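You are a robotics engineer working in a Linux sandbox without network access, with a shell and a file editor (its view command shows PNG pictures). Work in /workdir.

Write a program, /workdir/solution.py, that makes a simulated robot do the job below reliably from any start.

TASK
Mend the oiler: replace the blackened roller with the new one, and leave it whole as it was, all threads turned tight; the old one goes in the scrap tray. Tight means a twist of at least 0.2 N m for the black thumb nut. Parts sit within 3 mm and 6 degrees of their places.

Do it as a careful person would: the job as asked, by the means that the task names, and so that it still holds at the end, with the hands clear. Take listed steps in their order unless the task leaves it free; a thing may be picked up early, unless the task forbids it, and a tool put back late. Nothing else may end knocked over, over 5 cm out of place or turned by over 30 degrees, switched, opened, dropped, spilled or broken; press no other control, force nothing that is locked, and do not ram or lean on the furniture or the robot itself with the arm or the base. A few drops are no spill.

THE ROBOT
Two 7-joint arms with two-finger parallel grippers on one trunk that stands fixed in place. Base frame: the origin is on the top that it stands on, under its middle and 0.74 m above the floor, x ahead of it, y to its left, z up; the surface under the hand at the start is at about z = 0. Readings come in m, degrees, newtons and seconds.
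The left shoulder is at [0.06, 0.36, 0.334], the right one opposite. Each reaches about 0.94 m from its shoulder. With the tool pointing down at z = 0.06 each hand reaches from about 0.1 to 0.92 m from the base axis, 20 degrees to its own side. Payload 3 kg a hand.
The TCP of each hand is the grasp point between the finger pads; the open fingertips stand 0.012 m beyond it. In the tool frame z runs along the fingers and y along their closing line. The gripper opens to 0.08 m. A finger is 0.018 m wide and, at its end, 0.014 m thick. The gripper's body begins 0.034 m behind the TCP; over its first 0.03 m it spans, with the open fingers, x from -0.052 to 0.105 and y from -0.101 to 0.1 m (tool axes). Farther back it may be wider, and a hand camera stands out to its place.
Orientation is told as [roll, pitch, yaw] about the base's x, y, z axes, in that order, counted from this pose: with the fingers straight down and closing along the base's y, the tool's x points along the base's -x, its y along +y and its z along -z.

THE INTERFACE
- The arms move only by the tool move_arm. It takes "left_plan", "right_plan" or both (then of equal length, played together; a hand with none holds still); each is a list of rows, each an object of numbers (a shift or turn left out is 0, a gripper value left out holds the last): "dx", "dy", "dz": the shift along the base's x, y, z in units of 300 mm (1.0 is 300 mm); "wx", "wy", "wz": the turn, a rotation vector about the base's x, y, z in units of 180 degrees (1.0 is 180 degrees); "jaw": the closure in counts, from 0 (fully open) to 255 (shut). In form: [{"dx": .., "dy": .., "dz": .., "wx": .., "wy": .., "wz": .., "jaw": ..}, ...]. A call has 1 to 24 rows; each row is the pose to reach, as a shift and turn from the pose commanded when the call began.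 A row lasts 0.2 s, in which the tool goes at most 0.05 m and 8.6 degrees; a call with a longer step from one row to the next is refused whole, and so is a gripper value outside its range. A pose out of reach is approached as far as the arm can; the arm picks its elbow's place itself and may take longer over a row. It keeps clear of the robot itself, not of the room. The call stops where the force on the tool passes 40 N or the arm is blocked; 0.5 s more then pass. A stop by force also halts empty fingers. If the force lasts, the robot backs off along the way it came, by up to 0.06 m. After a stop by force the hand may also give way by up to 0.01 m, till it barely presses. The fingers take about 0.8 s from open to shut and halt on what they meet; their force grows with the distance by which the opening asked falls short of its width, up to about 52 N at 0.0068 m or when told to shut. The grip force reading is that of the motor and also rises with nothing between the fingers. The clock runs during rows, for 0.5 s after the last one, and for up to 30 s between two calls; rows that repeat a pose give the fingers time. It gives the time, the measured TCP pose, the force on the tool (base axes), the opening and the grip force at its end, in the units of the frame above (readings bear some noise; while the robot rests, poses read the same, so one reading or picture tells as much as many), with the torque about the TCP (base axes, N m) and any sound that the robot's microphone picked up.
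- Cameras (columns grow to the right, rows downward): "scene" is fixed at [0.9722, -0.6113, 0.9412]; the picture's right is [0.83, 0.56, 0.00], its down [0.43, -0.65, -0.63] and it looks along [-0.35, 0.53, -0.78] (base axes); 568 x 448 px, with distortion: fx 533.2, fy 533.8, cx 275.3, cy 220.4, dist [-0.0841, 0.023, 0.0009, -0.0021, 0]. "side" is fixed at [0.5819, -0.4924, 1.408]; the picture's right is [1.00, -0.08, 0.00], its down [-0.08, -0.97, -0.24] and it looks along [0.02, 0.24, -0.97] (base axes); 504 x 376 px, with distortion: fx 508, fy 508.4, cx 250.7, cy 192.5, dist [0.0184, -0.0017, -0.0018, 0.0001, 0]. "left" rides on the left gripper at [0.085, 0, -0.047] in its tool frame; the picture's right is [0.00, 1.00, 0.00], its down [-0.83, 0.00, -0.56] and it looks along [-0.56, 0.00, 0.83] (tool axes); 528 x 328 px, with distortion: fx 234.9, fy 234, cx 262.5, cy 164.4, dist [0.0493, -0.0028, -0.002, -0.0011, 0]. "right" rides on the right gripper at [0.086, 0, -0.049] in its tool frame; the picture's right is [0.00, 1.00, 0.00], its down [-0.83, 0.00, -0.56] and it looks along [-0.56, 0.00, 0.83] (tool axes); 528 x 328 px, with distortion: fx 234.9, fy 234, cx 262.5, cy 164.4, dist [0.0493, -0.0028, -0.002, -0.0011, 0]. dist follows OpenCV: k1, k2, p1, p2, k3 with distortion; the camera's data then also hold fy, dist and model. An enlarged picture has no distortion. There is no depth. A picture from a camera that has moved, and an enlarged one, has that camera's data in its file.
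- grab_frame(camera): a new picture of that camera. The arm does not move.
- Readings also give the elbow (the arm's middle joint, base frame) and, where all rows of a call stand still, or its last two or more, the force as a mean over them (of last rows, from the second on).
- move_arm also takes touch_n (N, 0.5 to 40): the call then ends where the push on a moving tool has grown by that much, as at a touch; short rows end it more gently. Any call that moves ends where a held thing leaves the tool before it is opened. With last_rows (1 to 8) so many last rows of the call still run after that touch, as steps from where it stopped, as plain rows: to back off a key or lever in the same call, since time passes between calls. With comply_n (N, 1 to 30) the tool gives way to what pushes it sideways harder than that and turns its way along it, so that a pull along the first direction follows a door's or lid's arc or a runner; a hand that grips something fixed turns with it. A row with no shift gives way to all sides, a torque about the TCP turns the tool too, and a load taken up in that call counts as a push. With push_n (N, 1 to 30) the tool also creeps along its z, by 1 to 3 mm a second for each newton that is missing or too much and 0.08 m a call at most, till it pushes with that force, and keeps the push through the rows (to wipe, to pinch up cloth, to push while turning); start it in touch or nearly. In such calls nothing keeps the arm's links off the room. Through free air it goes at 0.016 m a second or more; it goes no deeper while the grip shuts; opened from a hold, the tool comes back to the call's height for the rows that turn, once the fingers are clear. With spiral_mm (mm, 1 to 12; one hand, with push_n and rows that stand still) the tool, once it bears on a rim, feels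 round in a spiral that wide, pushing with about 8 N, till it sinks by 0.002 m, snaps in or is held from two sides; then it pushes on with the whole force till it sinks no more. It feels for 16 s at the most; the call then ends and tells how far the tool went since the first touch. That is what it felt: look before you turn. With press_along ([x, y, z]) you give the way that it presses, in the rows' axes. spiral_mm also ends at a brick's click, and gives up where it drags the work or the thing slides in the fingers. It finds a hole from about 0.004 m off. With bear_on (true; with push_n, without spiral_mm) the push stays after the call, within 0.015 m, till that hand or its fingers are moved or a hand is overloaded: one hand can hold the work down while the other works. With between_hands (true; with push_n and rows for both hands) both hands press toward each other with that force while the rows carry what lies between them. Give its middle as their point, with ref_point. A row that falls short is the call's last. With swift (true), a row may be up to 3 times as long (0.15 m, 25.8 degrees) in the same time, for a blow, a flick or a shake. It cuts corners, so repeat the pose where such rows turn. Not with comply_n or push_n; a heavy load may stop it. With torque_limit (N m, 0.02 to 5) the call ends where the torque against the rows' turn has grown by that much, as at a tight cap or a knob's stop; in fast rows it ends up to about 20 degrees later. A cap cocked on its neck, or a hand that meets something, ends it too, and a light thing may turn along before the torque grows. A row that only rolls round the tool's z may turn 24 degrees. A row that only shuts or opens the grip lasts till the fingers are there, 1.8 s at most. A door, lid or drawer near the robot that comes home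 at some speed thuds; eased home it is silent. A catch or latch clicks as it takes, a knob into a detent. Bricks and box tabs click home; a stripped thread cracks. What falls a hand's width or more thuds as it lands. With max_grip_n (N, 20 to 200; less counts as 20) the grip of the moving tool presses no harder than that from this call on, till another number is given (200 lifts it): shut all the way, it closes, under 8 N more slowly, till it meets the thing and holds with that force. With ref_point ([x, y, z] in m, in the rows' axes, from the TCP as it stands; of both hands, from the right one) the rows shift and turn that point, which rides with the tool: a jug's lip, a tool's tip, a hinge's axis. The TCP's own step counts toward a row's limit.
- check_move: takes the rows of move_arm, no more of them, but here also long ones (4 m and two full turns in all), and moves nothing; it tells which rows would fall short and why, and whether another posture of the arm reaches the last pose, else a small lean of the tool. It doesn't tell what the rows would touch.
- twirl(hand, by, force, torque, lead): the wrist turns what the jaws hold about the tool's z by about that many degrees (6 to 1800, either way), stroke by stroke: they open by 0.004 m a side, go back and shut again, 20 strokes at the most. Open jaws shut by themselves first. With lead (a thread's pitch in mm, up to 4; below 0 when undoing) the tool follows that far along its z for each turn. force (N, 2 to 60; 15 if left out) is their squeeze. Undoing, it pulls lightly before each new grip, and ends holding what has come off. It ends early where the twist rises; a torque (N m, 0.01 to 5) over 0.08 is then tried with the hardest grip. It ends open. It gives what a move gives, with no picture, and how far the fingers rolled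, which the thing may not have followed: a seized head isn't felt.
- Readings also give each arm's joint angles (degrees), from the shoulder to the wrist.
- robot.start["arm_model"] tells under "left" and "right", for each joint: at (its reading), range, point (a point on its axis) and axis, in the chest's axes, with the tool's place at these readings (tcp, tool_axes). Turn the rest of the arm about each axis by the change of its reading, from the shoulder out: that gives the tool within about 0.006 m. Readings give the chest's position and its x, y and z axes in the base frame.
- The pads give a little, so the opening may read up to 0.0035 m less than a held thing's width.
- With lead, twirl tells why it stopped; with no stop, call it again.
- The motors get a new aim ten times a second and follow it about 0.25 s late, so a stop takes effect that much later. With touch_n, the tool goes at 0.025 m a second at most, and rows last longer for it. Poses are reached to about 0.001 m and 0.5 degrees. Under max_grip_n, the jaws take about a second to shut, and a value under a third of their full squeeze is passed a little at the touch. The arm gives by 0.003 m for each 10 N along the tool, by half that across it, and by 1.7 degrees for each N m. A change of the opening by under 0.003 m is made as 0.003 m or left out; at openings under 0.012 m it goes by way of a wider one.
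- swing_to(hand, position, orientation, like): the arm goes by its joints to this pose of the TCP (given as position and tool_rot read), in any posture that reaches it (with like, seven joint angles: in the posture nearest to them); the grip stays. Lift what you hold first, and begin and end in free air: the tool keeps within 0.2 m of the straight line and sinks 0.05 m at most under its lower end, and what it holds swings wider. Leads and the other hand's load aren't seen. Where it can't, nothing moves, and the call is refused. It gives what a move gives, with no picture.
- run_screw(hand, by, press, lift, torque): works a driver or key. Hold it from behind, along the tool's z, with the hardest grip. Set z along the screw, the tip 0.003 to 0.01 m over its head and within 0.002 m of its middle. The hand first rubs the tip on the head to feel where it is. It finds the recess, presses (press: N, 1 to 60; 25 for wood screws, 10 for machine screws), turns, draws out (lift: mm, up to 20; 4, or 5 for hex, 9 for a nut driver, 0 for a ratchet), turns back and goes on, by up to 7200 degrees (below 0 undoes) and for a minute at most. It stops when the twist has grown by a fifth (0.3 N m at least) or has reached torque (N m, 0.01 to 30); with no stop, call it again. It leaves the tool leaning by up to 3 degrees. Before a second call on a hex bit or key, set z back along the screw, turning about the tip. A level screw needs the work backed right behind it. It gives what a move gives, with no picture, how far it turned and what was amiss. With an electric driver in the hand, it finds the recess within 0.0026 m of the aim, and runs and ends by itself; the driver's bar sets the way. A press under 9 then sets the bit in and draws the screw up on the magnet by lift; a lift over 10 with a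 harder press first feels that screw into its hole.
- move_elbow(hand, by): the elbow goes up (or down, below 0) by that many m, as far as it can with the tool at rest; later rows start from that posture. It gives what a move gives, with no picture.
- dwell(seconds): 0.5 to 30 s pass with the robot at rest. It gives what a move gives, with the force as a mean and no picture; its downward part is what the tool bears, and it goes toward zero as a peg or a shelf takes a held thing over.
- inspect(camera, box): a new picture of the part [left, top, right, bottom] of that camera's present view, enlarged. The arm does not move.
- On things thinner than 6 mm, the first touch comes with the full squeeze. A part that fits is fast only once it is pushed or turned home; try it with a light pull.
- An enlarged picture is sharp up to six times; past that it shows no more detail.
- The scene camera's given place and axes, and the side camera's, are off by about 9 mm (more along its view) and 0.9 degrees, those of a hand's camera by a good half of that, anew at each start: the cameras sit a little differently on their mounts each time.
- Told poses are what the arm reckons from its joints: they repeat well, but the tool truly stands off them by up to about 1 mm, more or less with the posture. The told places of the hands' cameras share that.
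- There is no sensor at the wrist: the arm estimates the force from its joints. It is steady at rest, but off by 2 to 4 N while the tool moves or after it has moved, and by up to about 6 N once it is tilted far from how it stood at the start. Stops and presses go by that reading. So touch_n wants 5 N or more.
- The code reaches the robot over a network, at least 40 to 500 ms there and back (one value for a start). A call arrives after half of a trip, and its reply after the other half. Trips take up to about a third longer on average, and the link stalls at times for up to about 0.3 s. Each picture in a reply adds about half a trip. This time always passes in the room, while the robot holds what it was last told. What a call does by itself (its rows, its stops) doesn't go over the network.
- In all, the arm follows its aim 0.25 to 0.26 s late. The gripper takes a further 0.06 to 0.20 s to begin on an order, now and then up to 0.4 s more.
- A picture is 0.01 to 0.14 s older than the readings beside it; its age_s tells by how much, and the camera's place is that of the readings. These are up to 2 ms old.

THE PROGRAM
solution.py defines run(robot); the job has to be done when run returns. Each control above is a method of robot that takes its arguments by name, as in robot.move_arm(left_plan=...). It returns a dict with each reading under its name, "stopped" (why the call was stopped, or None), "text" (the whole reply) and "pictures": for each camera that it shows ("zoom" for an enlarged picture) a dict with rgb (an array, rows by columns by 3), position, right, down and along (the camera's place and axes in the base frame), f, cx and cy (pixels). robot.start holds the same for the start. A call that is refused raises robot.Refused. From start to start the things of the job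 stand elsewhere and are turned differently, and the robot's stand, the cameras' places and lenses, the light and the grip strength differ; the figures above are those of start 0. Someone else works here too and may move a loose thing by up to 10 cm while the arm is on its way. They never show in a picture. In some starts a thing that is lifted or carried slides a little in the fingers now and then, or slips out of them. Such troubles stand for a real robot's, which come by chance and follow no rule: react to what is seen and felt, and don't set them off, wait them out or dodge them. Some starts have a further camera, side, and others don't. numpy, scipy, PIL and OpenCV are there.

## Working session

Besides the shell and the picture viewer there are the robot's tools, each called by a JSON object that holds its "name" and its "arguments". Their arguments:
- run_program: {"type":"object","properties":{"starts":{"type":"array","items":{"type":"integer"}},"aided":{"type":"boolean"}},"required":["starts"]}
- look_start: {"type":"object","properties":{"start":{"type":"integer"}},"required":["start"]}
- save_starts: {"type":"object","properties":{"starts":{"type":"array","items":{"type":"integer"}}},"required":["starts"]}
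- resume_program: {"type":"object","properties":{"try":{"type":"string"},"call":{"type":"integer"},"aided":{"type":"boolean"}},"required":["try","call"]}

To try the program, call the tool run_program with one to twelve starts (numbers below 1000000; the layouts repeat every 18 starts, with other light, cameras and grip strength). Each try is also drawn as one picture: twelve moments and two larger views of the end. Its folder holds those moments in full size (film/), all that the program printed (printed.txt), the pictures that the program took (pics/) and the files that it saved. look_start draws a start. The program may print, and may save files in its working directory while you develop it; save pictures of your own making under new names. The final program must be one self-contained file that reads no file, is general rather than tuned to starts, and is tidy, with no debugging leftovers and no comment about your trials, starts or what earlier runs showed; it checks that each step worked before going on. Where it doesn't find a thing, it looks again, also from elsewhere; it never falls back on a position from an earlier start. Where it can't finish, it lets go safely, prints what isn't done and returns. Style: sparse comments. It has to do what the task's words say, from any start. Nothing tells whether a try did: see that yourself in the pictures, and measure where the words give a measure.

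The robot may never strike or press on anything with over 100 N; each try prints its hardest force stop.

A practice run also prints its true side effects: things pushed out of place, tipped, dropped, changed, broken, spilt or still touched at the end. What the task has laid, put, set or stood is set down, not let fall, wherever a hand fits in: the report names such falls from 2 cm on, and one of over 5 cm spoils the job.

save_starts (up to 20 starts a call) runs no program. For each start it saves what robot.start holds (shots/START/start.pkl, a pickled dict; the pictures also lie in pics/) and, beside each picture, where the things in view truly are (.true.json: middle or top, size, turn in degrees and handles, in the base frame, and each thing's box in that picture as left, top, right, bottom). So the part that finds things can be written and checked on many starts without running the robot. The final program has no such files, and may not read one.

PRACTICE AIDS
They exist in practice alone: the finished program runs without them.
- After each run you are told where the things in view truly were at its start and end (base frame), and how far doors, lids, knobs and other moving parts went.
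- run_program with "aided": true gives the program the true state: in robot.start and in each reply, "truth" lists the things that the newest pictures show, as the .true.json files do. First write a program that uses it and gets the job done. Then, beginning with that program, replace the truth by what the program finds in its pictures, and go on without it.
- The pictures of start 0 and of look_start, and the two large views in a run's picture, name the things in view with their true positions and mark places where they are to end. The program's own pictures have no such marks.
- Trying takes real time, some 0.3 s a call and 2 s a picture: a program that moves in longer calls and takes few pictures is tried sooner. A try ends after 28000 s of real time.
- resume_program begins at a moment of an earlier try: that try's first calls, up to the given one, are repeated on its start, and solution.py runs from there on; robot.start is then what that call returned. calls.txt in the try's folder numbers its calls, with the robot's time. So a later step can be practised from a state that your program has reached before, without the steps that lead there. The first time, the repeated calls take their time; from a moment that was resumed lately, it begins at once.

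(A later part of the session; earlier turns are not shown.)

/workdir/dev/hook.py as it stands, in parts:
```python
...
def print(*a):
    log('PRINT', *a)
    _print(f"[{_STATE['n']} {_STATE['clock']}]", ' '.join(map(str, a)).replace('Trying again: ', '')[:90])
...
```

```bash
cd /workdir && grep -nE "GRASP|SHOVE|PRINT|IDENT|STEP|DROPPED|descend>lower" runs/051_start345/log.txt | cut -c1-190 | head -90
```

```text
40:STEP 0 first thumb nut take_off call 22
74:STEP 1 second thumb nut take_off call 54
100:DROPPED second thumb nut row 1
104:PRINT Trying again: the part slipped out of the fingers
116:   IDENT second thumb nut 0.35 [621.4, 147.5, 120.3, -5.2, 39.0, -7.6] tilt 39 err [-8.8, -16.5, 15.6] -83.6 true [0.624, 0.163, 0.107] 0
134:   IDENT second thumb nut 0.82 [623.0, 164.0, 99.9, -0.3, -0.9, -118.8] tilt 1 err [-0.5, -1.3, -0.1] -14.8 true [0.624, 0.163, 0.107] 0
135:   GRASP second thumb nut [0.0, 0.0, 16.2, 0.0, -15.0, -150.0] hand [623.1, 164.1, 116.1, 0.0, -15.0, -150.0]
140:114 288.7 take_off>pick>take>descend>lower [0.623, 0.1643, 0.117] [-0.2, -14.8, -149.7] F [0.6, 0.0, 0.9] Tz -0.1 op 0.0359 0.0 J [-9, 33, 28, 108, -5, 52, -130] 
150:STEP 2 bridge take_off call 122
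151:   GRASP bridge [0.0, 0.0, 32.0, 0.0, 0.0, -90.0] hand [598.5, 145.8, 124.0, 0.0, 0.0, -90.0]
155:126 311.6 take_off>pick>take>descend>lower [0.5984, 0.1454, 0.124] [-0.2, 0.0, -90.1] F [0.5, -0.4, 1.3] Tz -0.04 op 0.0395 0.1 J [6, 24, 16, 121, -11, 37, -61] 
158:DROPPED bridge row 3
162:PRINT Trying again: the part slipped out of the fingers
174:   IDENT bridge 0.31 [596.9, 143.6, 96.4, -3.8, 1.9, 0.5] tilt 4 err [-175.0, -65.1, 84.5] -49.5 true [0.769, 0.206, 0.025] 136
193:   IDENT bridge 0.79 [779.6, 196.1, 40.9, -136.0, 0.2, 50.3] tilt 136 err [-0.9, -0.6, 1.5] 0.3 true [0.769, 0.206, 0.025] 136
194:   GRASP bridge [-0.0, -1.8, 28.1, 180.0, 75.0, 89.7] hand [763.5, 209.3, 21.9, -0.0, -31.0, -39.5]
195:   SHOVE bridge None
201:165 417.0 take_off>pick>take>descend>lower [0.7433, 0.2266, 0.0666] [-0.5, -31.1, -39.3] F [0.9, 0.2, 1.0] Tz -0.36 op 0.0399 0.2 J [8, 42, 6, 104, 60, 12, -84] STOP stopped in row 10 (l
202:166 418.1 take_off>pick>take>descend>lower [0.7434, 0.2265, 0.0666] [-0.5, -31.1, -39.2] F [0.4, 1.5, 1.1] Tz -0.34 op 0.0399 0.1 J [8, 42, 6, 104, 59, 12, -84] STOP stopped in row 2 (le
204:PRINT Trying again: the fingers did not get all the way down
217:   IDENT bridge 0.81 [779.7, 196.2, 41.0, -135.9, 0.1, 50.3] tilt 136 err [-0.7, -0.7, 1.4] 0.3 true [0.769, 0.206, 0.025] 136
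218:   GRASP bridge [-0.0, -1.7, 28.2, 180.0, 75.0, 89.8] hand [763.6, 209.5, 21.9, 0.0, -30.9, -39.5]
219:   SHOVE bridge None
225:184 461.5 take_off>pick>take>descend>lower [0.7426, 0.2261, 0.0668] [-0.6, -30.8, -39.3] F [-0.6, -0.3, 0.1] Tz -0.26 op 0.0399 0.1 J [13, 42, 0, 104, 65, 15, -87] STOP stopped in row 10
226:185 462.6 take_off>pick>take>descend>lower [0.7439, 0.2263, 0.0665] [-0.6, -30.8, -39.3] F [-1.1, -0.1, 0.4] Tz -0.19 op 0.0399 0.1 J [13, 42, 0, 103, 65, 15, -86] STOP stopped in row 2 
228:PRINT Trying again: the fingers did not get all the way down
241:   IDENT bridge 0.82 [779.7, 196.2, 41.1, -135.9, 0.1, 50.3] tilt 136 err [-0.7, -0.8, 1.4] 0.3 true [0.769, 0.206, 0.025] 136
242:   GRASP bridge [-0.0, -1.7, 28.3, 180.0, 75.0, 89.9] hand [763.6, 209.5, 21.9, 0.0, -30.9, -39.6]
243:   SHOVE bridge None
249:203 505.0 take_off>pick>take>descend>lower [0.7445, 0.2267, 0.0666] [-0.1, -30.8, -39.8] F [-0.7, 1.0, 1.7] Tz -0.3 op 0.0399 0.1 J [16, 42, -3, 103, 68, 16, -88] STOP stopped in row 11 
250:204 506.3 take_off>pick>take>descend>lower [0.7443, 0.2264, 0.0659] [-0.4, -30.8, -39.9] F [0.2, 1.2, 0.9] Tz -0.47 op 0.0399 0.0 J [16, 42, -3, 103, 68, 17, -88] STOP stopped in row 2 (
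252:PRINT Trying again: the fingers did not get all the way down
265:   IDENT bridge 0.82 [779.9, 196.3, 40.7, -136.0, 0.1, 50.3] tilt 136 err [-0.6, -0.4, 1.6] 0.3 true [0.769, 0.206, 0.025] 136
266:   GRASP bridge [-0.0, -1.9, 28.0, 180.0, 75.0, 89.8] hand [763.8, 209.5, 21.8, 0.0, -31.0, -39.5]
267:   SHOVE bridge None
273:222 549.4 take_off>pick>take>descend>lower [0.7428, 0.2275, 0.0669] [-0.2, -31.0, -39.7] F [-2.3, -0.6, -0.1] Tz -0.18 op 0.0399 0.0 J [19, 42, -6, 103, 71, 18, -90] STOP stopped in row 
274:223 550.4 take_off>pick>take>descend>lower [0.7434, 0.2265, 0.0673] [-0.2, -31.0, -39.7] F [-0.5, 0.3, -1.1] Tz -0.25 op 0.0399 0.1 J [19, 42, -6, 103, 71, 18, -90] STOP stopped in row 2
276:PRINT Trying again: the fingers did not get all the way down
289:   IDENT bridge 0.82 [779.7, 196.3, 41.0, -135.9, 0.2, 50.3] tilt 136 err [-0.7, -0.7, 1.4] 0.3 true [0.769, 0.206, 0.025] 136
290:   GRASP bridge [-0.0, -1.7, 28.2, -180.0, 75.0, 89.7] hand [763.6, 209.5, 22.0, 0.0, -30.9, -39.5]
291:   SHOVE bridge None
298:242 595.3 take_off>pick>take>descend>lower [0.7437, 0.2267, 0.066] [-0.8, -31.0, -39.5] F [-0.9, -0.3, 0.9] Tz -0.24 op 0.0399 0.2 J [20, 43, -8, 102, 72, 19, -90] STOP stopped in row 10
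299:243 596.5 take_off>pick>take>descend>lower [0.7437, 0.2271, 0.0655] [-0.8, -30.9, -39.6] F [1.9, 1.9, 0.8] Tz -0.55 op 0.0399 0.0 J [20, 43, -8, 102, 72, 19, -90] STOP stopped in row 2 (
301:PRINT Trying again: the fingers did not get all the way down
314:   IDENT bridge 0.82 [779.8, 196.2, 41.1, -135.9, 0.1, 50.3] tilt 136 err [-0.7, -0.8, 1.3] 0.3 true [0.769, 0.206, 0.025] 136
315:   GRASP bridge [-0.0, -1.7, 28.2, 180.0, 75.0, 89.8] hand [763.7, 209.5, 22.1, 0.0, -30.9, -39.5]
316:   SHOVE bridge None
321:260 638.0 take_off>pick>take>descend>lower [0.7432, 0.2266, 0.0667] [-0.6, -30.9, -39.3] F [-0.6, 0.4, -0.4] Tz -0.42 op 0.0399 0.0 J [22, 43, -10, 102, 74, 20, -91] STOP stopped in row 
322:261 639.1 take_off>pick>take>descend>lower [0.7434, 0.2259, 0.0664] [-0.8, -30.9, -39.3] F [-1.2, -0.7, 2.7] Tz -0.35 op 0.0399 0.0 J [22, 43, -10, 102, 74, 20, -91] STOP stopped in row 
324:PRINT Trying again: the fingers did not get all the way down
337:   IDENT bridge 0.81 [779.8, 196.2, 41.1, -135.9, 0.2, 50.3] tilt 136 err [-0.6, -0.8, 1.3] 0.3 true [0.769, 0.206, 0.025] 136
338:   GRASP bridge [-0.0, -1.7, 28.2, 180.0, 75.0, 89.8] hand [763.7, 209.5, 22.1, 0.0, -30.9, -39.5]
339:   SHOVE bridge None
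347:281 684.7 take_off>pick>take>descend>lower [0.743, 0.2268, 0.0674] [-0.2, -30.9, -39.3] F [0.2, 0.1, -1.2] Tz -0.34 op 0.0399 0.0 J [24, 43, -12, 102, 75, 20, -91] STOP stopped in row 10
348:282 685.8 take_off>pick>take>descend>lower [0.7434, 0.2271, 0.0672] [-0.2, -30.9, -39.3] F [-1.0, 0.2, -0.2] Tz -0.19 op 0.0399 0.0 J [23, 43, -12, 102, 75, 20, -91] STOP stopped in row 
350:PRINT Trying again: the fingers did not get all the way down
363:   IDENT bridge 0.81 [779.8, 196.2, 41.1, -136.0, 0.1, 50.3] tilt 136 err [-0.7, -0.7, 1.3] 0.3 true [0.769, 0.206, 0.025] 136
364:   GRASP bridge [-0.0, -1.8, 28.2, 180.0, 75.0, 89.8] hand [763.7, 209.5, 22.1, -0.0, -31.0, -39.6]
365:   SHOVE bridge None
371:300 729.9 take_off>pick>take>descend>lower [0.7441, 0.2274, 0.0668] [0.0, -30.9, -39.7] F [0.7, 1.0, -0.1] Tz -0.36 op 0.0399 0.1 J [24, 43, -12, 102, 75, 20, -91] STOP stopped in row 10
372:301 731.1 take_off>pick>take>descend>lower [0.7442, 0.2266, 0.0659] [-0.5, -30.8, -39.7] F [-0.7, 3.4, 1.1] Tz -0.55 op 0.0399 0.0 J [24, 43, -12, 102, 75, 21, -91] STOP stopped in row 2
374:PRINT Trying again: the fingers did not get all the way down
387:   IDENT bridge 0.82 [779.7, 196.3, 40.9, -136.0, 0.2, 50.3] tilt 136 err [-0.7, -0.7, 1.5] 0.3 true [0.769, 0.206, 0.025] 136
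388:   GRASP bridge [0.0, 0.0, 30.0, 89.8, -90.0, 0.0] hand [763.6, 209.5, 19.3, 0.0, 46.0, 140.5]
389:   SHOVE bridge None
395:319 772.0 take_off>pick>take>descend>lower [0.7316, 0.2343, 0.0579] [0.4, 46.3, 140.6] F [-0.1, 0.3, -0.9] Tz -0.31 op 0.0399 0.0 J [-22, 56, 21, 102, -73, -20, -157] STOP stopped in row
396:320 773.2 take_off>pick>take>descend>lower [0.7319, 0.2341, 0.0574] [0.8, 46.4, 140.8] F [-0.5, 3.7, 2.1] Tz -0.59 op 0.0399 0.1 J [-23, 56, 22, 102, -74, -19, -156] STOP stopped in row 
398:PRINT Trying again: the fingers did not get all the way down
413:   IDENT bridge 0.81 [779.8, 196.1, 40.2, -136.4, 0.7, 50.2] tilt 136 err [-0.9, 0.1, 1.9] 0.2 true [0.769, 0.206, 0.025] 136
414:   GRASP bridge [0.0, 0.0, 30.0, 89.0, -90.0, 0.0] hand [763.7, 209.2, 18.5, 0.0, 46.4, 140.9]
415:   SHOVE bridge None
420:339 816.5 take_off>pick>take>descend>lower [0.7324, 0.2359, 0.0582] [-0.1, 46.4, 140.9] F [-1.8, 0.8, -2.3] Tz -0.45 op 0.0399 0.0 J [-31, 63, 37, 87, -143, -11, -94] STOP stopped in row
421:340 817.6 take_off>pick>take>descend>lower [0.7329, 0.2351, 0.0566] [0.2, 46.5, 140.8] F [-0.7, 0.1, -0.9] Tz -0.45 op 0.0399 0.1 J [-30, 63, 36, 86, -143, -11, -94] STOP stopped in row 
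423:PRINT Trying again: the fingers did not get all the way down
438:   IDENT bridge 0.81 [779.8, 195.9, 40.2, -136.3, 0.5, 50.2] tilt 136 err [-1.0, 0.1, 1.8] 0.2 true [0.769, 0.206, 0.025] 136
439:   GRASP bridge [-0.0, -2.2, 27.7, -180.0, 75.0, 89.3] hand [763.7, 209.1, 21.8, 0.0, -31.3, -39.2]
440:   SHOVE bridge None
450:PRINT Trying again: the fingers did not get all the way down
464:   IDENT bridge 0.76 [779.9, 195.9, 40.4, -136.3, 0.6, 50.1] tilt 136 err [-0.9, 0.1, 1.7] 0.1 true [0.769, 0.206, 0.025] 136
465:   GRASP bridge [-0.0, -2.2, 27.7, 180.0, 75.0, 89.1] hand [763.8, 209.1, 21.9, -0.0, -31.3, -39.3]
466:   SHOVE bridge None
474:PRINT Trying again: the fingers did not get all the way down
486:   IDENT bridge 0.74 [780.0, 195.8, 40.3, -136.5, 0.7, 50.2] tilt 136 err [-1.0, 0.3, 1.6] 0.2 true [0.769, 0.206, 0.025] 136
487:   GRASP bridge [0.0, -0.0, 30.0, 89.0, -90.0, 0.0] hand [764.0, 208.8, 18.5, 0.0, 46.5, 140.9]
488:   SHOVE bridge None
494:398 933.5 take_off>pick>take>descend>lower [0.7327, 0.2345, 0.0566] [0.7, 46.3, 140.9] F [-0.3, 1.9, -1.5] Tz -0.47 op 0.0399 0.0 J [-30, 63, 35, 86, -141, -12, -96] STOP stopped in row 
495:399 934.6 take_off>pick>take>descend>lower [0.7338, 0.2348, 0.0563] [0.5, 46.5, 140.7] F [-1.8, 1.9, 0.7] Tz -0.46 op 0.0399 0.2 J [-30, 63, 36, 86, -141, -12, -96] STOP stopped in row 2
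497:PRINT Trying again: the fingers did not get all the way down
512:   IDENT bridge 0.8 [779.7, 196.0, 40.0, -136.3, 0.6, 50.2] tilt 136 err [-1.0, 0.2, 2.0] 0.2 true [0.769, 0.206, 0.025] 136
513:   GRASP bridge [0.0, 0.0, 30.0, 89.1, -90.0, 0.0] hand [763.6, 209.1, 18.3, 0.0, 46.3, 140.9]
```

```bash
cd /workdir && grep -nE "GRASP|SHOVE|PRINT|DROPPED|descend>lower" runs/051_start100/log.txt | cut -c1-170 | sed -n 38,110p
```

```text
389:DROPPED blackened roller row 0
393:PRINT Trying again: the part slipped out of the fingers
406:   GRASP blackened roller [-12.0, 0.0, 18.0, 0.0, 0.0, 0.0] hand [488.4, -144.9, 33.0, 0.0, 0.0, -0.1]
413:334 888.0 throw_out>pick>take>descend>lower [0.488, -0.1451, 0.0327] [0.1, 0.1, -0.4] F [0.5, -0.8, -0.5] Tz 0.01 op 0.0418 0.0 J [46, 26, -16, 139, 24, 18, 10] 
430:   GRASP new roller [12.0, -0.0, 18.0, 0.0, 0.0, 180.0] hand [620.0, -246.0, 18.0, 0.0, 0.0, -174.6]
435:   GRASP new roller [12.0, -0.0, 18.0, 0.0, 0.0, 180.0] hand [620.0, -246.9, 18.0, 0.0, 0.0, -174.8]
444:357 933.8 put_in>pick>take>descend>lower [0.6198, -0.247, 0.0182] [0.0, 0.0, -174.6] F [0.6, -0.4, -0.6] Tz -0.19 op 0.042 0.1 J [17, 36, -5, 120, 7, 24, -179] 
460:   GRASP yellow roller [8.0, -0.0, 18.0, 0.0, 0.0, 180.0] hand [591.0, 35.9, 18.0, 0.0, 0.0, 89.6]
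464:   GRASP yellow roller [8.0, -0.0, 18.0, 0.0, 0.0, 180.0] hand [590.4, 36.5, 18.0, 0.0, 0.0, 89.2]
472:378 971.2 put_in>pick>take>descend>lower [0.5905, 0.0357, 0.0178] [0.2, 0.2, 89.4] F [-0.4, -0.5, -1.3] Tz -0.11 op 0.042 0.0 J [44, 47, -8, 98, 9, 36, -58] 
486:   GRASP wick bar [40.0, 0.0, 17.1, 0.0, 25.0, -0.0] hand [569.7, -87.4, 17.1, 0.0, 25.0, 5.3]
491:   GRASP wick bar [40.0, -0.0, 17.1, -0.0, 25.0, -0.0] hand [570.0, -87.2, 17.1, -0.0, 25.0, 5.3]
492:   SHOVE wick bar ([449.2, -76.3, 16.4, 0.0, 14.9, 108.3], [0.05, -0.0, -0.0])
497:396 1034.9 put_in>pick>take>shove>descend>lower [0.4489, -0.0765, 0.0169] [0.1, 14.9, 108.2] F [0.2, -1.6, -0.4] Tz -0.05 op 0.0 32.0 J [49, 29, -10, 134, -22, 25, -4
501:PRINT Trying again: the wick bar first had to be pushed into the open
515:   GRASP wick bar [40.0, -0.0, 14.8, -0.0, 5.0, -0.0] hand [587.0, -71.7, 14.8, 0.0, 5.0, 17.1]
519:   GRASP wick bar [40.0, -0.0, 14.0, 0.0, 0.0, -0.0] hand [586.4, -71.4, 14.0, 0.0, 0.0, 17.0]
525:417 1094.6 put_in>pick>take>descend>lower [0.5867, -0.0718, 0.0136] [0.0, -0.2, 17.0] F [0.7, -1.3, -1.0] Tz -0.04 op 0.036 0.1 J [43, 41, -13, 113, 18, 28, 0] 
527:DROPPED wick bar row 3
531:PRINT Trying again: the part slipped out of the fingers
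545:   GRASP wick bar [40.0, 0.0, 14.8, 0.0, -5.0, 180.0] hand [588.8, -80.6, 14.8, 0.0, -5.0, -175.8]
549:   GRASP wick bar [36.0, -0.0, 14.0, 0.0, 0.0, 180.0] hand [585.1, -80.8, 14.0, 0.0, 0.0, -175.7]
550:   SHOVE wick bar ([594.2, -122.9, 20.0, -0.0, 22.7, 57.1], [-0.071, 0.071, 0.0])
557:441 1173.8 put_in>pick>take>shove>descend>lower [0.5952, -0.1214, 0.0241] [0.1, 22.7, 57.4] F [0.0, -0.9, -0.5] Tz -0.1 op 0.0 32.5 J [53, 48, -29, 100, 13, 57, -37] 
558:442 1175.5 put_in>pick>take>shove>descend>lower [0.5953, -0.1215, 0.0241] [0.1, 22.7, 57.4] F [-0.1, -0.9, -0.9] Tz 0.0 op 0.0 31.5 J [53, 48, -29, 100, 12, 57, -37] 
560:PRINT Trying again: the fingers did not get all the way down
574:   GRASP wick bar [36.0, -0.0, 14.0, 0.0, 0.0, 180.0] hand [584.8, -81.1, 14.0, 0.0, 0.0, -175.7]
578:   GRASP wick bar [40.0, 0.0, 14.8, 0.0, -5.0, 180.0] hand [588.9, -80.5, 14.8, 0.0, -5.0, -175.9]
579:   SHOVE wick bar None
586:462 1253.2 put_in>pick>take>descend>lower [0.5878, -0.0806, 0.0223] [0.1, -5.0, -175.9] F [-1.4, -1.2, -1.3] Tz -0.16 op 0.036 0.1 J [43, 40, -15, 110, 20, 36, -170] 
587:463 1254.7 put_in>pick>take>descend>lower [0.5878, -0.0806, 0.0222] [0.2, -5.0, -175.9] F [-1.3, -1.6, -0.9] Tz -0.14 op 0.036 0.3 J [43, 40, -15, 110, 20, 36, -170] 
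589:PRINT Trying again: the fingers did not get all the way down
603:   GRASP wick bar [36.0, 0.0, 14.0, 0.0, 0.0, 0.0] hand [584.8, -81.0, 14.0, 0.0, 0.0, 4.2]
607:   GRASP wick bar [40.0, 0.0, 14.8, -0.0, 5.0, 0.0] hand [588.2, -80.9, 14.8, 0.0, 5.0, 4.3]
608:   SHOVE wick bar None
617:485 1331.6 put_in>pick>take>descend>lower [0.5896, -0.0811, 0.0225] [0.2, 5.3, 4.4] F [-2.5, -0.5, 1.7] Tz -0.09 op 0.036 0.1 J [53, 43, -26, 109, 32, 40, 2] STOP sto
618:486 1333.0 put_in>pick>take>descend>lower [0.5897, -0.0812, 0.0225] [0.2, 5.3, 4.4] F [-2.3, -0.6, 1.6] Tz -0.01 op 0.036 0.0 J [53, 43, -25, 109, 32, 40, 2] STOP sto
620:PRINT Trying again: the fingers did not get all the way down
634:   GRASP wick bar [36.0, -0.0, 14.0, 0.0, 0.0, 180.0] hand [584.9, -81.1, 14.0, 0.0, 0.0, -175.8]
638:   GRASP wick bar [36.0, -0.0, 14.0, 0.0, 0.0, 180.0] hand [584.7, -81.4, 14.0, 0.0, 0.0, -175.5]
639:   SHOVE wick bar None
646:506 1407.3 put_in>pick>take>descend>lower [0.5854, -0.082, 0.0218] [0.0, -0.1, -175.7] F [-1.8, -1.0, 1.0] Tz -0.05 op 0.036 0.2 J [41, 39, -12, 115, 16, 28, -167] ST
647:507 1408.8 put_in>pick>take>descend>lower [0.5853, -0.0815, 0.0217] [0.0, -0.1, -175.6] F [-1.2, 0.1, 1.4] Tz 0.0 op 0.036 0.1 J [40, 39, -12, 115, 16, 28, -167] STOP
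649:PRINT Trying again: the fingers did not get all the way down
663:   GRASP wick bar [36.0, 0.0, 14.0, 0.0, 0.0, 0.0] hand [584.9, -81.0, 14.0, 0.0, 0.0, 4.2]
667:   GRASP wick bar [40.0, 0.0, 14.8, 0.0, 5.0, 0.0] hand [588.2, -80.7, 14.8, 0.0, 5.0, 4.3]
668:   SHOVE wick bar None
676:528 1481.0 put_in>pick>take>descend>lower [0.5889, -0.0814, 0.0227] [0.4, 5.0, 4.5] F [-2.0, -1.3, 0.3] Tz 0.04 op 0.036 0.1 J [50, 42, -22, 110, 29, 38, 4] STOP stop
677:529 1482.6 put_in>pick>take>descend>lower [0.5889, -0.0814, 0.0227] [0.4, 5.0, 4.5] F [-1.5, -0.7, 0.6] Tz -0.07 op 0.036 0.1 J [50, 42, -22, 110, 29, 38, 4] STOP sto
679:PRINT Trying again: the fingers did not get all the way down
693:   GRASP wick bar [36.0, -0.0, 14.0, 0.0, 0.0, 180.0] hand [584.8, -81.1, 14.0, 0.0, 0.0, -175.8]
697:   GRASP wick bar [36.0, -0.0, 14.0, 0.0, 0.0, 180.0] hand [584.6, -81.0, 14.0, 0.0, 0.0, -175.5]
698:   SHOVE wick bar None
707:551 1561.6 put_in>pick>take>descend>lower [0.5851, -0.0808, 0.0217] [0.0, -0.3, -176.0] F [-1.8, -0.3, -0.4] Tz 0.04 op 0.036 0.0 J [40, 39, -11, 115, 14, 28, -166] S
708:552 1563.1 put_in>pick>take>descend>lower [0.5852, -0.081, 0.0216] [0.0, -0.3, -176.1] F [-1.7, -0.6, -0.1] Tz -0.02 op 0.036 0.0 J [39, 39, -11, 115, 14, 28, -166] S
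710:PRINT Trying again: the fingers did not get all the way down
724:   GRASP wick bar [30.0, 0.0, 17.6, 0.0, 35.0, 0.0] hand [578.8, -81.4, 17.6, 0.0, 35.0, 4.3]
728:   GRASP wick bar [40.0, 0.0, 14.8, -0.0, 5.0, 0.0] hand [588.3, -80.4, 14.8, 0.0, 5.0, 4.2]
729:   SHOVE wick bar None
738:574 1640.2 put_in>pick>take>descend>lower [0.589, -0.0803, 0.0225] [0.1, 4.9, 3.9] F [-1.8, -1.1, -0.8] Tz -0.19 op 0.036 0.1 J [50, 42, -23, 110, 29, 38, 4] STOP sto
739:575 1641.7 put_in>pick>take>descend>lower [0.589, -0.0803, 0.0225] [0.0, 4.9, 3.9] F [-1.7, -0.4, -0.5] Tz -0.07 op 0.036 0.0 J [50, 42, -23, 110, 29, 38, 5] STOP sto
741:PRINT Trying again: the fingers did not get all the way down
755:   GRASP wick bar [10.0, 0.0, 17.4, 0.0, 30.0, -0.0] hand [558.7, -83.0, 17.4, 0.0, 30.0, 4.2]
760:   GRASP wick bar [10.0, 0.0, 17.4, 0.0, 30.0, -0.0] hand [558.9, -82.8, 17.4, 0.0, 30.0, 4.3]
761:   SHOVE wick bar None
770:598 1730.0 put_in>pick>take>descend>lower [0.5638, -0.0816, 0.0242] [-0.2, 30.0, 4.5] F [1.1, -0.9, 1.2] Tz 0.05 op 0.036 0.1 J [51, 52, -30, 92, 34, 75, 1] STOP stop
771:599 1731.6 put_in>pick>take>descend>lower [0.5638, -0.0818, 0.0244] [-0.2, 29.9, 4.6] F [3.3, 1.0, 0.3] Tz 0.03 op 0.0357 0.1 J [51, 52, -30, 92, 34, 75, 1] STOP stop
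773:PRINT Trying again: the fingers did not get all the way down
787:   GRASP wick bar [36.0, -0.0, 14.0, 0.0, 0.0, 180.0] hand [584.9, -81.1, 14.0, 0.0, 0.0, -175.8]
791:   GRASP wick bar [36.0, -0.0, 14.0, 0.0, 0.0, 180.0] hand [584.9, -80.9, 14.0, 0.0, 0.0, -175.7]
792:   SHOVE wick bar None
799:619 1813.7 put_in>pick>take>descend>lower [0.5847, -0.0806, 0.0217] [0.2, 0.0, -176.2] F [0.0, -0.4, -0.8] Tz -0.06 op 0.036 0.8 J [44, 39, -15, 115, 19, 29, -168] ST
800:620 1815.2 put_in>pick>take>descend>lower [0.5847, -0.0805, 0.0217] [0.2, 0.0, -176.2] F [0.1, -0.2, -1.8] Tz -0.15 op 0.036 0.1 J [44, 39, -14, 115, 19, 29, -168] ST
```

```bash
cd /workdir && cat dev/mp.py | head -30; ls runs/051_start345/film runs/051_start100/film; python3 - <<'E'
from PIL import Image
import glob
ims=[]
for s in (100,340,345):
    fs=sorted(glob.glob(f'runs/051_start{s}/film/11_*.png'))
    print(fs)
    ims.append(Image.open(fs[0]).convert('RGB'))
w=sum(i.width for i in ims); h=max(i.height for i in ims)
M=Image.new('RGB',(w,h)); x=0
for i in ims: M.paste(i,(x,0)); x+=i.width
M.save('/tmp/a.png'); print(M.size)
E
```

```text
import sys,glob,cv2,numpy as np,os
run=sys.argv[1]; ims=[]
for n in sys.argv[2:]:
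    f=glob.glob(f'{run}/pics/{int(n):03d}_*.png')[0]; im=cv2.imread(f); cv2.putText(im,os.path.basename(f),(5,18),0,0.6,(0,255,255),2); ims.append(im)
while len(ims)%3: ims.append(ims[0]*0)
cv2.imwrite('/tmp/a.png',np.vstack([np.hstack(ims[k:k+3]) for k in range(0,len(ims),3)]))
runs/051_start100/film:
00_0s.png
01_58s.png
02_130s.png
03_218s.png
04_369s.png
05_581s.png
06_938s.png
07_1163s.png
08_1471s.png
09_1814s.png
10_2388s.png
11_2899s.png

runs/051_start345/film:
00_0s.png
01_43s.png
02_83s.png
03_133s.png
04_196s.png
05_300s.png
06_378s.png
07_542s.png
08_811s.png
09_1013s.png
10_1189s.png
11_1361s.png
['runs/051_start100/film/11_2899s.png']
['runs/051_start340/film/11_1651s.png']
['runs/051_start345/film/11_1361s.png']
(1920, 400)
```

View /tmp/a.png

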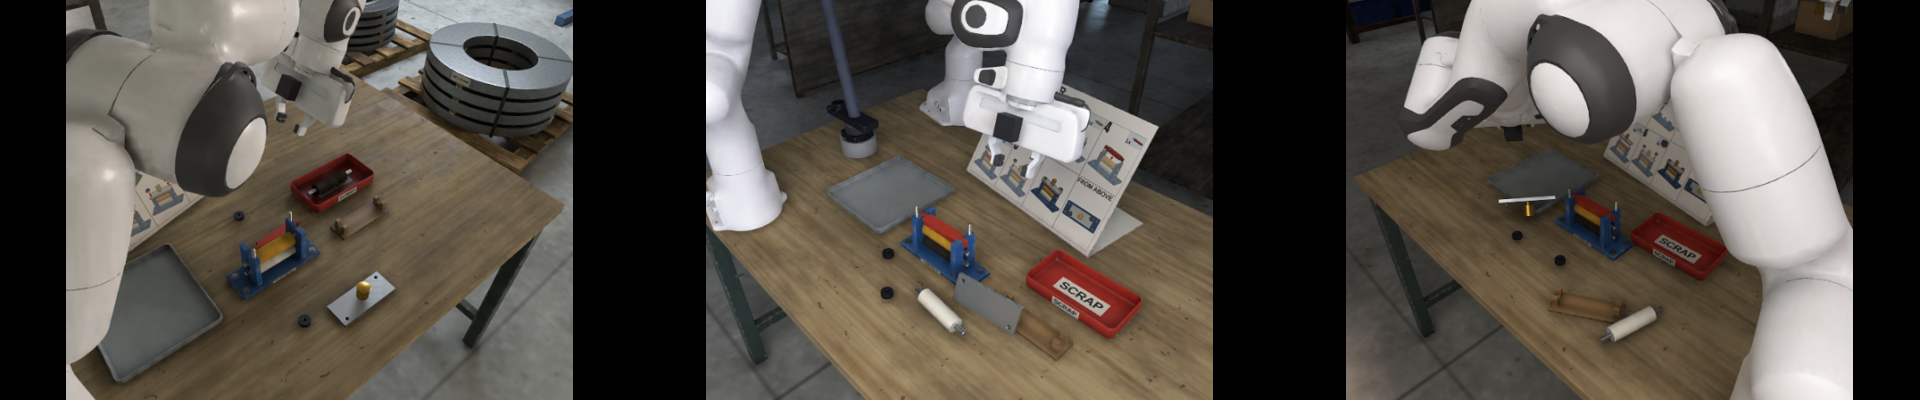

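```bash
cd /workdir && cat src/a_core.py | sed -n 1,149p; cat src/b_parts.py; cat src/d_table.py
```

```text
"""Mends the strip oiler: takes it apart, swaps the lower roller and builds it up again."""
from contextlib import contextmanager, suppress
from copy import copy
from dataclasses import dataclass, replace
from itertools import islice

import cv2
import numpy as np
from scipy.optimize import differential_evolution
from scipy.spatial import ConvexHull, KDTree
from scipy.spatial.transform import Rotation

CARRY = 0.165       # height of the TCP at which a held part clears the whole oiler
HIGH = 0.36         # height of the TCP at which the hand clears the leaflet
STEEPEST = 47       # degrees by which the hand may lean
TIGHT = 0.2         # the twist, in N m, that a thumb nut has to take


class Mishap(Exception):
    """A step did not work, but may be tried again."""


class Failure(Exception):
    """The job cannot go on."""


# ---------------------------------------------------------------- geometry

def frame(place=(0, 0, 0), yaw=0.0):
    pose = np.eye(4)
    pose[:3, :3] = Rotation.from_euler('z', yaw, degrees=True).as_matrix()
    pose[:len(place), 3] = place
    return pose


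def motion(step):
    """Pose from a shift (m) and a rotation vector (rad)."""
    pose = frame(step[:3])
    pose[:3, :3] = Rotation.from_rotvec(step[3:]).as_matrix()
    return pose


def turned(roll=0.0, pitch=0.0, yaw=0.0):
    return frame(yaw=yaw) @ motion((0, 0, 0, 0, np.radians(pitch), 0)) @ motion((0, 0, 0, np.radians(roll), 0, 0))


def flattened(pose):
    return frame(pose[:2, 3], yaw_of(pose))


def lifted(pose, by):
    return frame((0, 0, by)) @ pose


def backed(pose, by):
    return pose @ frame((0, 0, by))


def at_height(pose, height):
    return lifted(pose, height - pose[2, 3])


def apply(pose, points):
    return np.asarray(points, float) @ pose[:3, :3].T + pose[:3, 3]


def yaw_of(pose):
    return np.degrees(np.arctan2(pose[1, 0], pose[0, 0]))


def tilt_of(pose):
    return np.degrees(np.arccos(np.clip(pose[2, 2], -1, 1)))


def wrap(angle, period=360):
    return (angle + period / 2) % period - period / 2


def lattice(*axes):
    return np.stack(np.meshgrid(*axes, indexing='ij'), -1).reshape(-1, len(axes))


inverse = np.linalg.inv
norm = np.linalg.norm


class Solid:
    """The convex hull of some corners, with sample points along its edges."""

    def __init__(self, corners):
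        hull = ConvexHull(corners)
        self.corners = hull.points
        self.planes = np.unique(hull.equations.round(7), axis=0)
        samples = []
        for i, k in np.ndindex(hull.neighbors.shape):
            sides = hull.equations[[i, hull.neighbors[i, k]]]
            bend = sides[0, :3] @ sides[1, :3]
            if i < hull.neighbors[i, k] and bend < 0.9999:
                a, b = hull.points[np.delete(hull.simplices[i], k)]
                count = int(np.ceil(norm(b - a) / 0.002))
                samples += [(*(a + (b - a) * (n + 0.5) / count), *(b - a) / norm(b - a), *sides.ravel(), bend)
                            for n in range(count)]
        samples = np.array(samples)
        self.samples, self.sides, self.sharp = samples[:, :6], samples[:, 6:14].reshape(-1, 2, 4), samples[:, 14] < 0.5

    def edges(self, eye):
        facing = self.sides @ np.r_[eye, 1] > 0
        return self.samples[facing.any(1) & (self.sharp | ~facing.all(1))]

    def hides(self, points, eye):
        rate = (eye - points) @ self.planes[:, :3].T + 1e-12
        cross = -(points @ self.planes[:, :3].T + self.planes[:, 3] + 0.0002) / rate
        return np.where(rate < 0, cross, 0).max(1).clip(0) < np.where(rate > 0, cross, 1).min(1)


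def box(x, y, z):
    """A box between two values along each axis; a single value is a half width."""
    return Solid(lattice(*[(-span, span) if np.isscalar(span) else span for span in (x, y, z)]))


def rod(radius, ends, chamfer=0.0, centre=(0, 0), axis=2):
    angles = np.linspace(0, 2 * np.pi, 36 if radius > 0.008 else 20, endpoint=False)
    circle = np.c_[np.cos(angles), np.sin(angles)]
    rings = {(ends[0], radius - chamfer), (ends[0] + chamfer, radius),
             (ends[1] - chamfer, radius), (ends[1], radius - chamfer)}
    return Solid(np.vstack([np.insert(centre + r * circle, axis, level, 1) for level, r in sorted(rings)]))


def corners(shape, pose=np.eye(4)):
    return apply(pose, np.vstack([solid.corners for solid in shape]))


def wires(shape, pose):
    return apply(pose, np.vstack([solid.samples[::3, :3] for solid in shape]))


def overlap(points, things):
    """How deep the points lie in the table or in any of the things, each a shape and a pose."""
    depths = [-(apply(inverse(pose), points) @ solid.planes[:, :3].T + solid.planes[:, 3]).max(1).min()
              for shape, pose in things for solid in shape]
    return max(-points[:, 2].min(), *depths)


def contour(shape, eye, stride):
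    """The points of a shape's edges that are seen from the eye, and their directions."""
    edges = np.vstack([solid.edges(eye) for solid in shape])[::stride]
    for solid in shape:
        edges = edges[~solid.hides(edges[:, :3], eye)]
    return np.hsplit(edges if len(edges) else shape[0].samples[:1], 2)


# ---------------------------------------------------------------- the things of the job

@dataclass(eq=False)
class Part:
    """A loose thing; its origin is the middle of its underside, with x along its length."""
    name: str
    colour: tuple           # least and most log(R/G), log(B/G) and log(G), counted from the table's
    shape: list
    patch: tuple            # half length and half width of the coloured area seen from above
    middle: float           # height of that area
    width: float = 0.0      # between the fingers
    grasp: float = 0.0      # height of the TCP over the origin
    falls: tuple = ()       # the rolls, pitches and yaws with which it may lie after a fall
    rests: tuple = ()       # the rolls and pitches at which it can stand, each with the tilt from which it settles
    proof: float = 0.58     # the share of its edges that has to be seen where it lies after a fall
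    pose: np.ndarray = None
    seat: np.ndarray = None
    lost: bool = False      # the pose is only a guess

    @property
    def long(self):
        return self.patch[0] > self.patch[1]

    @property
    def opening(self):
        return self.width + 0.012

    @property
    def seated(self):
        return self.pose is self.seat and not self.lost

    @property
    def on_table(self):
        return self.pose is not None and self.pose[2, 3] == 0 and self.pose[2, 2] > 0.9999 and not self.lost

    def place(self, pose):
        """Takes a measured pose, made exact where the part is in its seat or stands on the table."""
        if self.shape is ROLLER:
            spin = np.degrees(np.arctan2(pose[2, 1], pose[2, 2]))
            pose = pose @ frame((0, 0, 0.015)) @ turned(roll=-spin) @ frame((0, 0, -0.015))
        if self.pose is not None and pose[:3, 0] @ self.pose[:3, 0] < 0:
            pose = pose @ frame(yaw=180)
        middle, error = apply(pose, (0, 0, self.middle)), inverse(self.seat) @ pose
        if tilt_of(pose) < 12 and abs(pose[2, 3]) < 0.003:
            pose = frame(middle[:2], yaw_of(pose))
        elif tilt_of(pose) < (12 if self.shape is NUT else 4):
            if norm(error[:3, 3]) < 0.004 and (self.shape is NUT or abs(error[1, 0]) < 0.07):
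                pose = self.seat
            elif self.shape is NUT:
                pose = frame(middle - (0, 0, self.middle))
        self.pose, self.lost = pose, False


SHEEN = ((-0.08, -0.16, -1.3), (0.08, 0.15, 0.8))
WOOD = ((-0.055, -0.12, -1.3), (0.055, 0.09, 0.6))
WHITE = ((-0.24, 0.06, 0.0), (-0.02, 0.36, 2.0))
YELLOW = ((0.0, -2.0, -1.3), (0.45, -0.35, 2.0))
BRASS = ((0.0, -2.0, -1.8), (0.6, -0.25, 2.0))
RED = ((0.4, -0.5, -2.2), (1.6, 0.6, 1.0))
BLUE = ((-1.3, 0.48, -2.0), (-0.3, 1.5, 1.0))
STEEL = ((-0.3, 0.1, -0.9), (-0.04, 0.45, 2.0))
BLACK = ((-0.36, 0.14, -3.0), (-0.06, 0.6, 0.1))
SOOT = ((-0.2, -0.05, -3.0), (0.12, 0.4, -0.4))

STUDS = np.array([[-0.057, -0.018], [0.057, 0.018]])
STUD_TOP, POST_TOP, BASE_TOP, TRAY_FLOOR = 0.118, 0.092, 0.0095, 0.004
PEAKS = [(0, 0, 0.138), (*STUDS[0], STUD_TOP), (*STUDS[1], STUD_TOP)]
THREAD, LEAD, LOOSE = 0.006, 0.00075, 0.033     # a nut's whole travel, its travel in a stroke, an opening clear of it
BASE = [box(0.1, 0.036, (0, BASE_TOP))]
PLATE = lattice(np.arange(-0.096, 0.097, 0.008), np.arange(-0.032, 0.033, 0.008), [BASE_TOP])
POSTS = [box((x, x + 0.013), (y, y + 0.0225), (BASE_TOP, POST_TOP))
         for x in (-0.0635, 0.0505) for y in (-0.028, 0.0055)]
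FRAME = BASE + POSTS + [rod(0.003, (POST_TOP, STUD_TOP), centre=stud) for stud in STUDS]
ROLLER = [rod(radius, ends, 0.001, (0, 0.015), axis=0)
          for radius, ends in ((0.015, (-0.048, 0.048)), (0.005, (0.0475, 0.072)), (0.005, (-0.072, -0.0475)))]
WICK = [box(0.0478, 0.0118, (0.005, 0.0148)), box(0.046, 0.01, (0, 0.005)),
        box((0.0478, 0.0658), 0.005, (0.005, 0.0148)), box((-0.0658, -0.0478), 0.005, (0.005, 0.0148))]
TRAY = [box(0.055, 0.018, (TRAY_FLOOR, TRAY_FLOOR + 0.0002)), box(0.099, 0.0535, (0.0288, 0.029))]


def bridge_shape(z=0.0):
    return [box(0.07, 0.028, (z, z + 0.008)), rod(0.012, (z + 0.013, z + 0.042), 0.001),
            rod(0.014, (z + 0.042, z + 0.046), 0.001)]


def nut_shape(z=0.0, centre=(0, 0)):
    return [rod(0.012, (z + 0.004, z + 0.014), centre=centre)]


BRIDGE = bridge_shape() + [rod(0.0034, (0.0078, 0.008), centre=stud) for stud in STUDS]
NUT = nut_shape() + [rod(0.007, (0, 0.004)), rod(0.0033, (0, 0.0002)), rod(0.0033, (0.0138, 0.014))]
WHOLE = BASE + POSTS + bridge_shape(POST_TOP) + nut_shape(0.1, STUDS[0]) + nut_shape(0.1, STUDS[1])


def roller(name, colour):
    return Part(name, colour, ROLLER, (0.048, 0.015), 0.018, 0.03, 0.018, ([0], range(-40, 41, 10), [0]), [(0, 0, 15)])


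def wick_bar():
    return Part('wick bar', RED, WICK, (0.056, 0.011), 0.009, 0.024, 0.014,
                (range(0, 360, 45), range(-45, 46, 15), [0]),
                [(0, 0, 15), (90, 0, 0), (-90, 0, 0), (0, 90, 0), (0, -90, 0)], 0.52)


def bridge():
    return Part('bridge', BRASS, BRIDGE, (0.014, 0.014), 0.03, 0.028, 0.032,
                (range(-120, 121, 20), range(-30, 31, 15), range(0, 180, 12)), [(0, 0, 50)], 0.45)


def thumb_nut(which):
    return Part(f'{which} thumb nut', BLACK, NUT, (0.0115, 0.0115), 0.009, 0.024, 0.0145,
                ([0], range(0, 181, 45), range(0, 360, 60)), [(0, 0, 30), (0, 90, 20), (0, -90, 20)], 0.62)


def fingers(opening):
    """The fingers in the hand's frame: origin at the TCP, z up, and x the way that its camera looks."""
    profile = ((0.002, -0.013), (0.016, -0.013), (0.031, 0.025), (0.031, 0.04), (0.002, 0.04))
    return [Solid([(x, side * (opening / 2 + y), z) for x in (-0.0105, 0.0105) for y, z in profile])
            for side in (-1, 1)]


class Table:
    """A map of how high the things on the table may stand; what has not been seen counts as cluttered."""
    CELL, CLUTTER, TALL = 0.0025, 0.033, 0.3

    def __init__(self, centre):
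        steps = np.arange(-0.55, 0.55, self.CELL)
        self.points = lattice(centre[0] + steps, centre[1] + steps, [0]).reshape(len(steps), -1, 3)
        self.height = np.full(self.points.shape[:2], self.CLUTTER)

    def blobs(self, mask, area):
        _, labels, stats, _ = cv2.connectedComponentsWithStats(mask.astype(np.uint8))
        return mask & (stats[:, cv2.CC_STAT_AREA] * self.CELL ** 2 > area)[labels]

    def update(self, view, overview=False):
        """Enters what a view shows; only an overview tells what is tall, that is, large and white."""
        pixels = view.project(self.points)
        eye = view.pose[:3, 3]
        seen = view.shows(pixels) & (norm(self.points[..., :2] - eye[:2], axis=2) < 1.5 * eye[2])
        seen = (cv2.erode(seen.astype(np.uint8), np.ones((3, 3))) > 0) & (overview | (self.height < self.TALL))
        tint = cv2.GaussianBlur(view.sample(view.tint, pixels), (0, 0), 0.8)
        edged = np.hypot(*np.gradient(tint[..., 2])) > 0.12
        cluttered = self.blobs(seen & (edged | ((tint < WOOD[0]) | (tint > WOOD[1])).any(2)), 1.5e-4)
        self.height[seen & ~cluttered] = 0
        self.height[cluttered] = np.maximum(self.height[cluttered], self.CLUTTER)
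        if overview:
            white = (cluttered & (tint[..., 2] > 0.38) & (tint[..., 0] < 0.02)).astype(np.uint8)
            tall = self.blobs(cv2.morphologyEx(white, cv2.MORPH_CLOSE, np.ones((5, 5))) > 0, 0.015)
            for outline in cv2.findContours(tall.astype(np.uint8), cv2.RETR_EXTERNAL, cv2.CHAIN_APPROX_SIMPLE)[0]:
                cv2.fillConvexPoly(self.height, cv2.convexHull(outline), self.TALL)

    def block(self, place):
        """Enters that nothing can be laid round a place."""
        self.height[(norm(self.points[..., :2] - place, axis=2) < 0.08) & (self.height == 0)] = self.CLUTTER

    def distance_to_tall(self, places):
        tall = self.points[::2, ::2][self.height[::2, ::2] == self.TALL]
        return KDTree(np.vstack([tall, (9, 9, 0)])[:, :2]).query(np.asarray(places)[:, :2])[0]

    def tops(self):
        _, labels = cv2.connectedComponents((self.height == 0).astype(np.uint8))
        bare = labels == 1 + np.bincount(labels.ravel(), minlength=2)[1:].argmax()
        return np.dstack([self.points[..., :2], np.maximum(self.height, self.CLUTTER)])[::2, ::2][~bare[::2, ::2]]


def blue_places(pictures):
    """The places on the table that look bluest in these pictures."""
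    blue = 0
    for view in map(View, pictures):
        pixels = view.project(WORKSPACE)
        blue = blue + cv2.GaussianBlur(view.sample(view.coloured(BLUE), pixels) * view.shows(pixels), (0, 0), 8)
    while blue.max() > 0.03:
        place = WORKSPACE[np.unravel_index(blue.argmax(), blue.shape)]
        yield place[:2]
        blue[norm(WORKSPACE - place, axis=2) < 0.2] = 0
```

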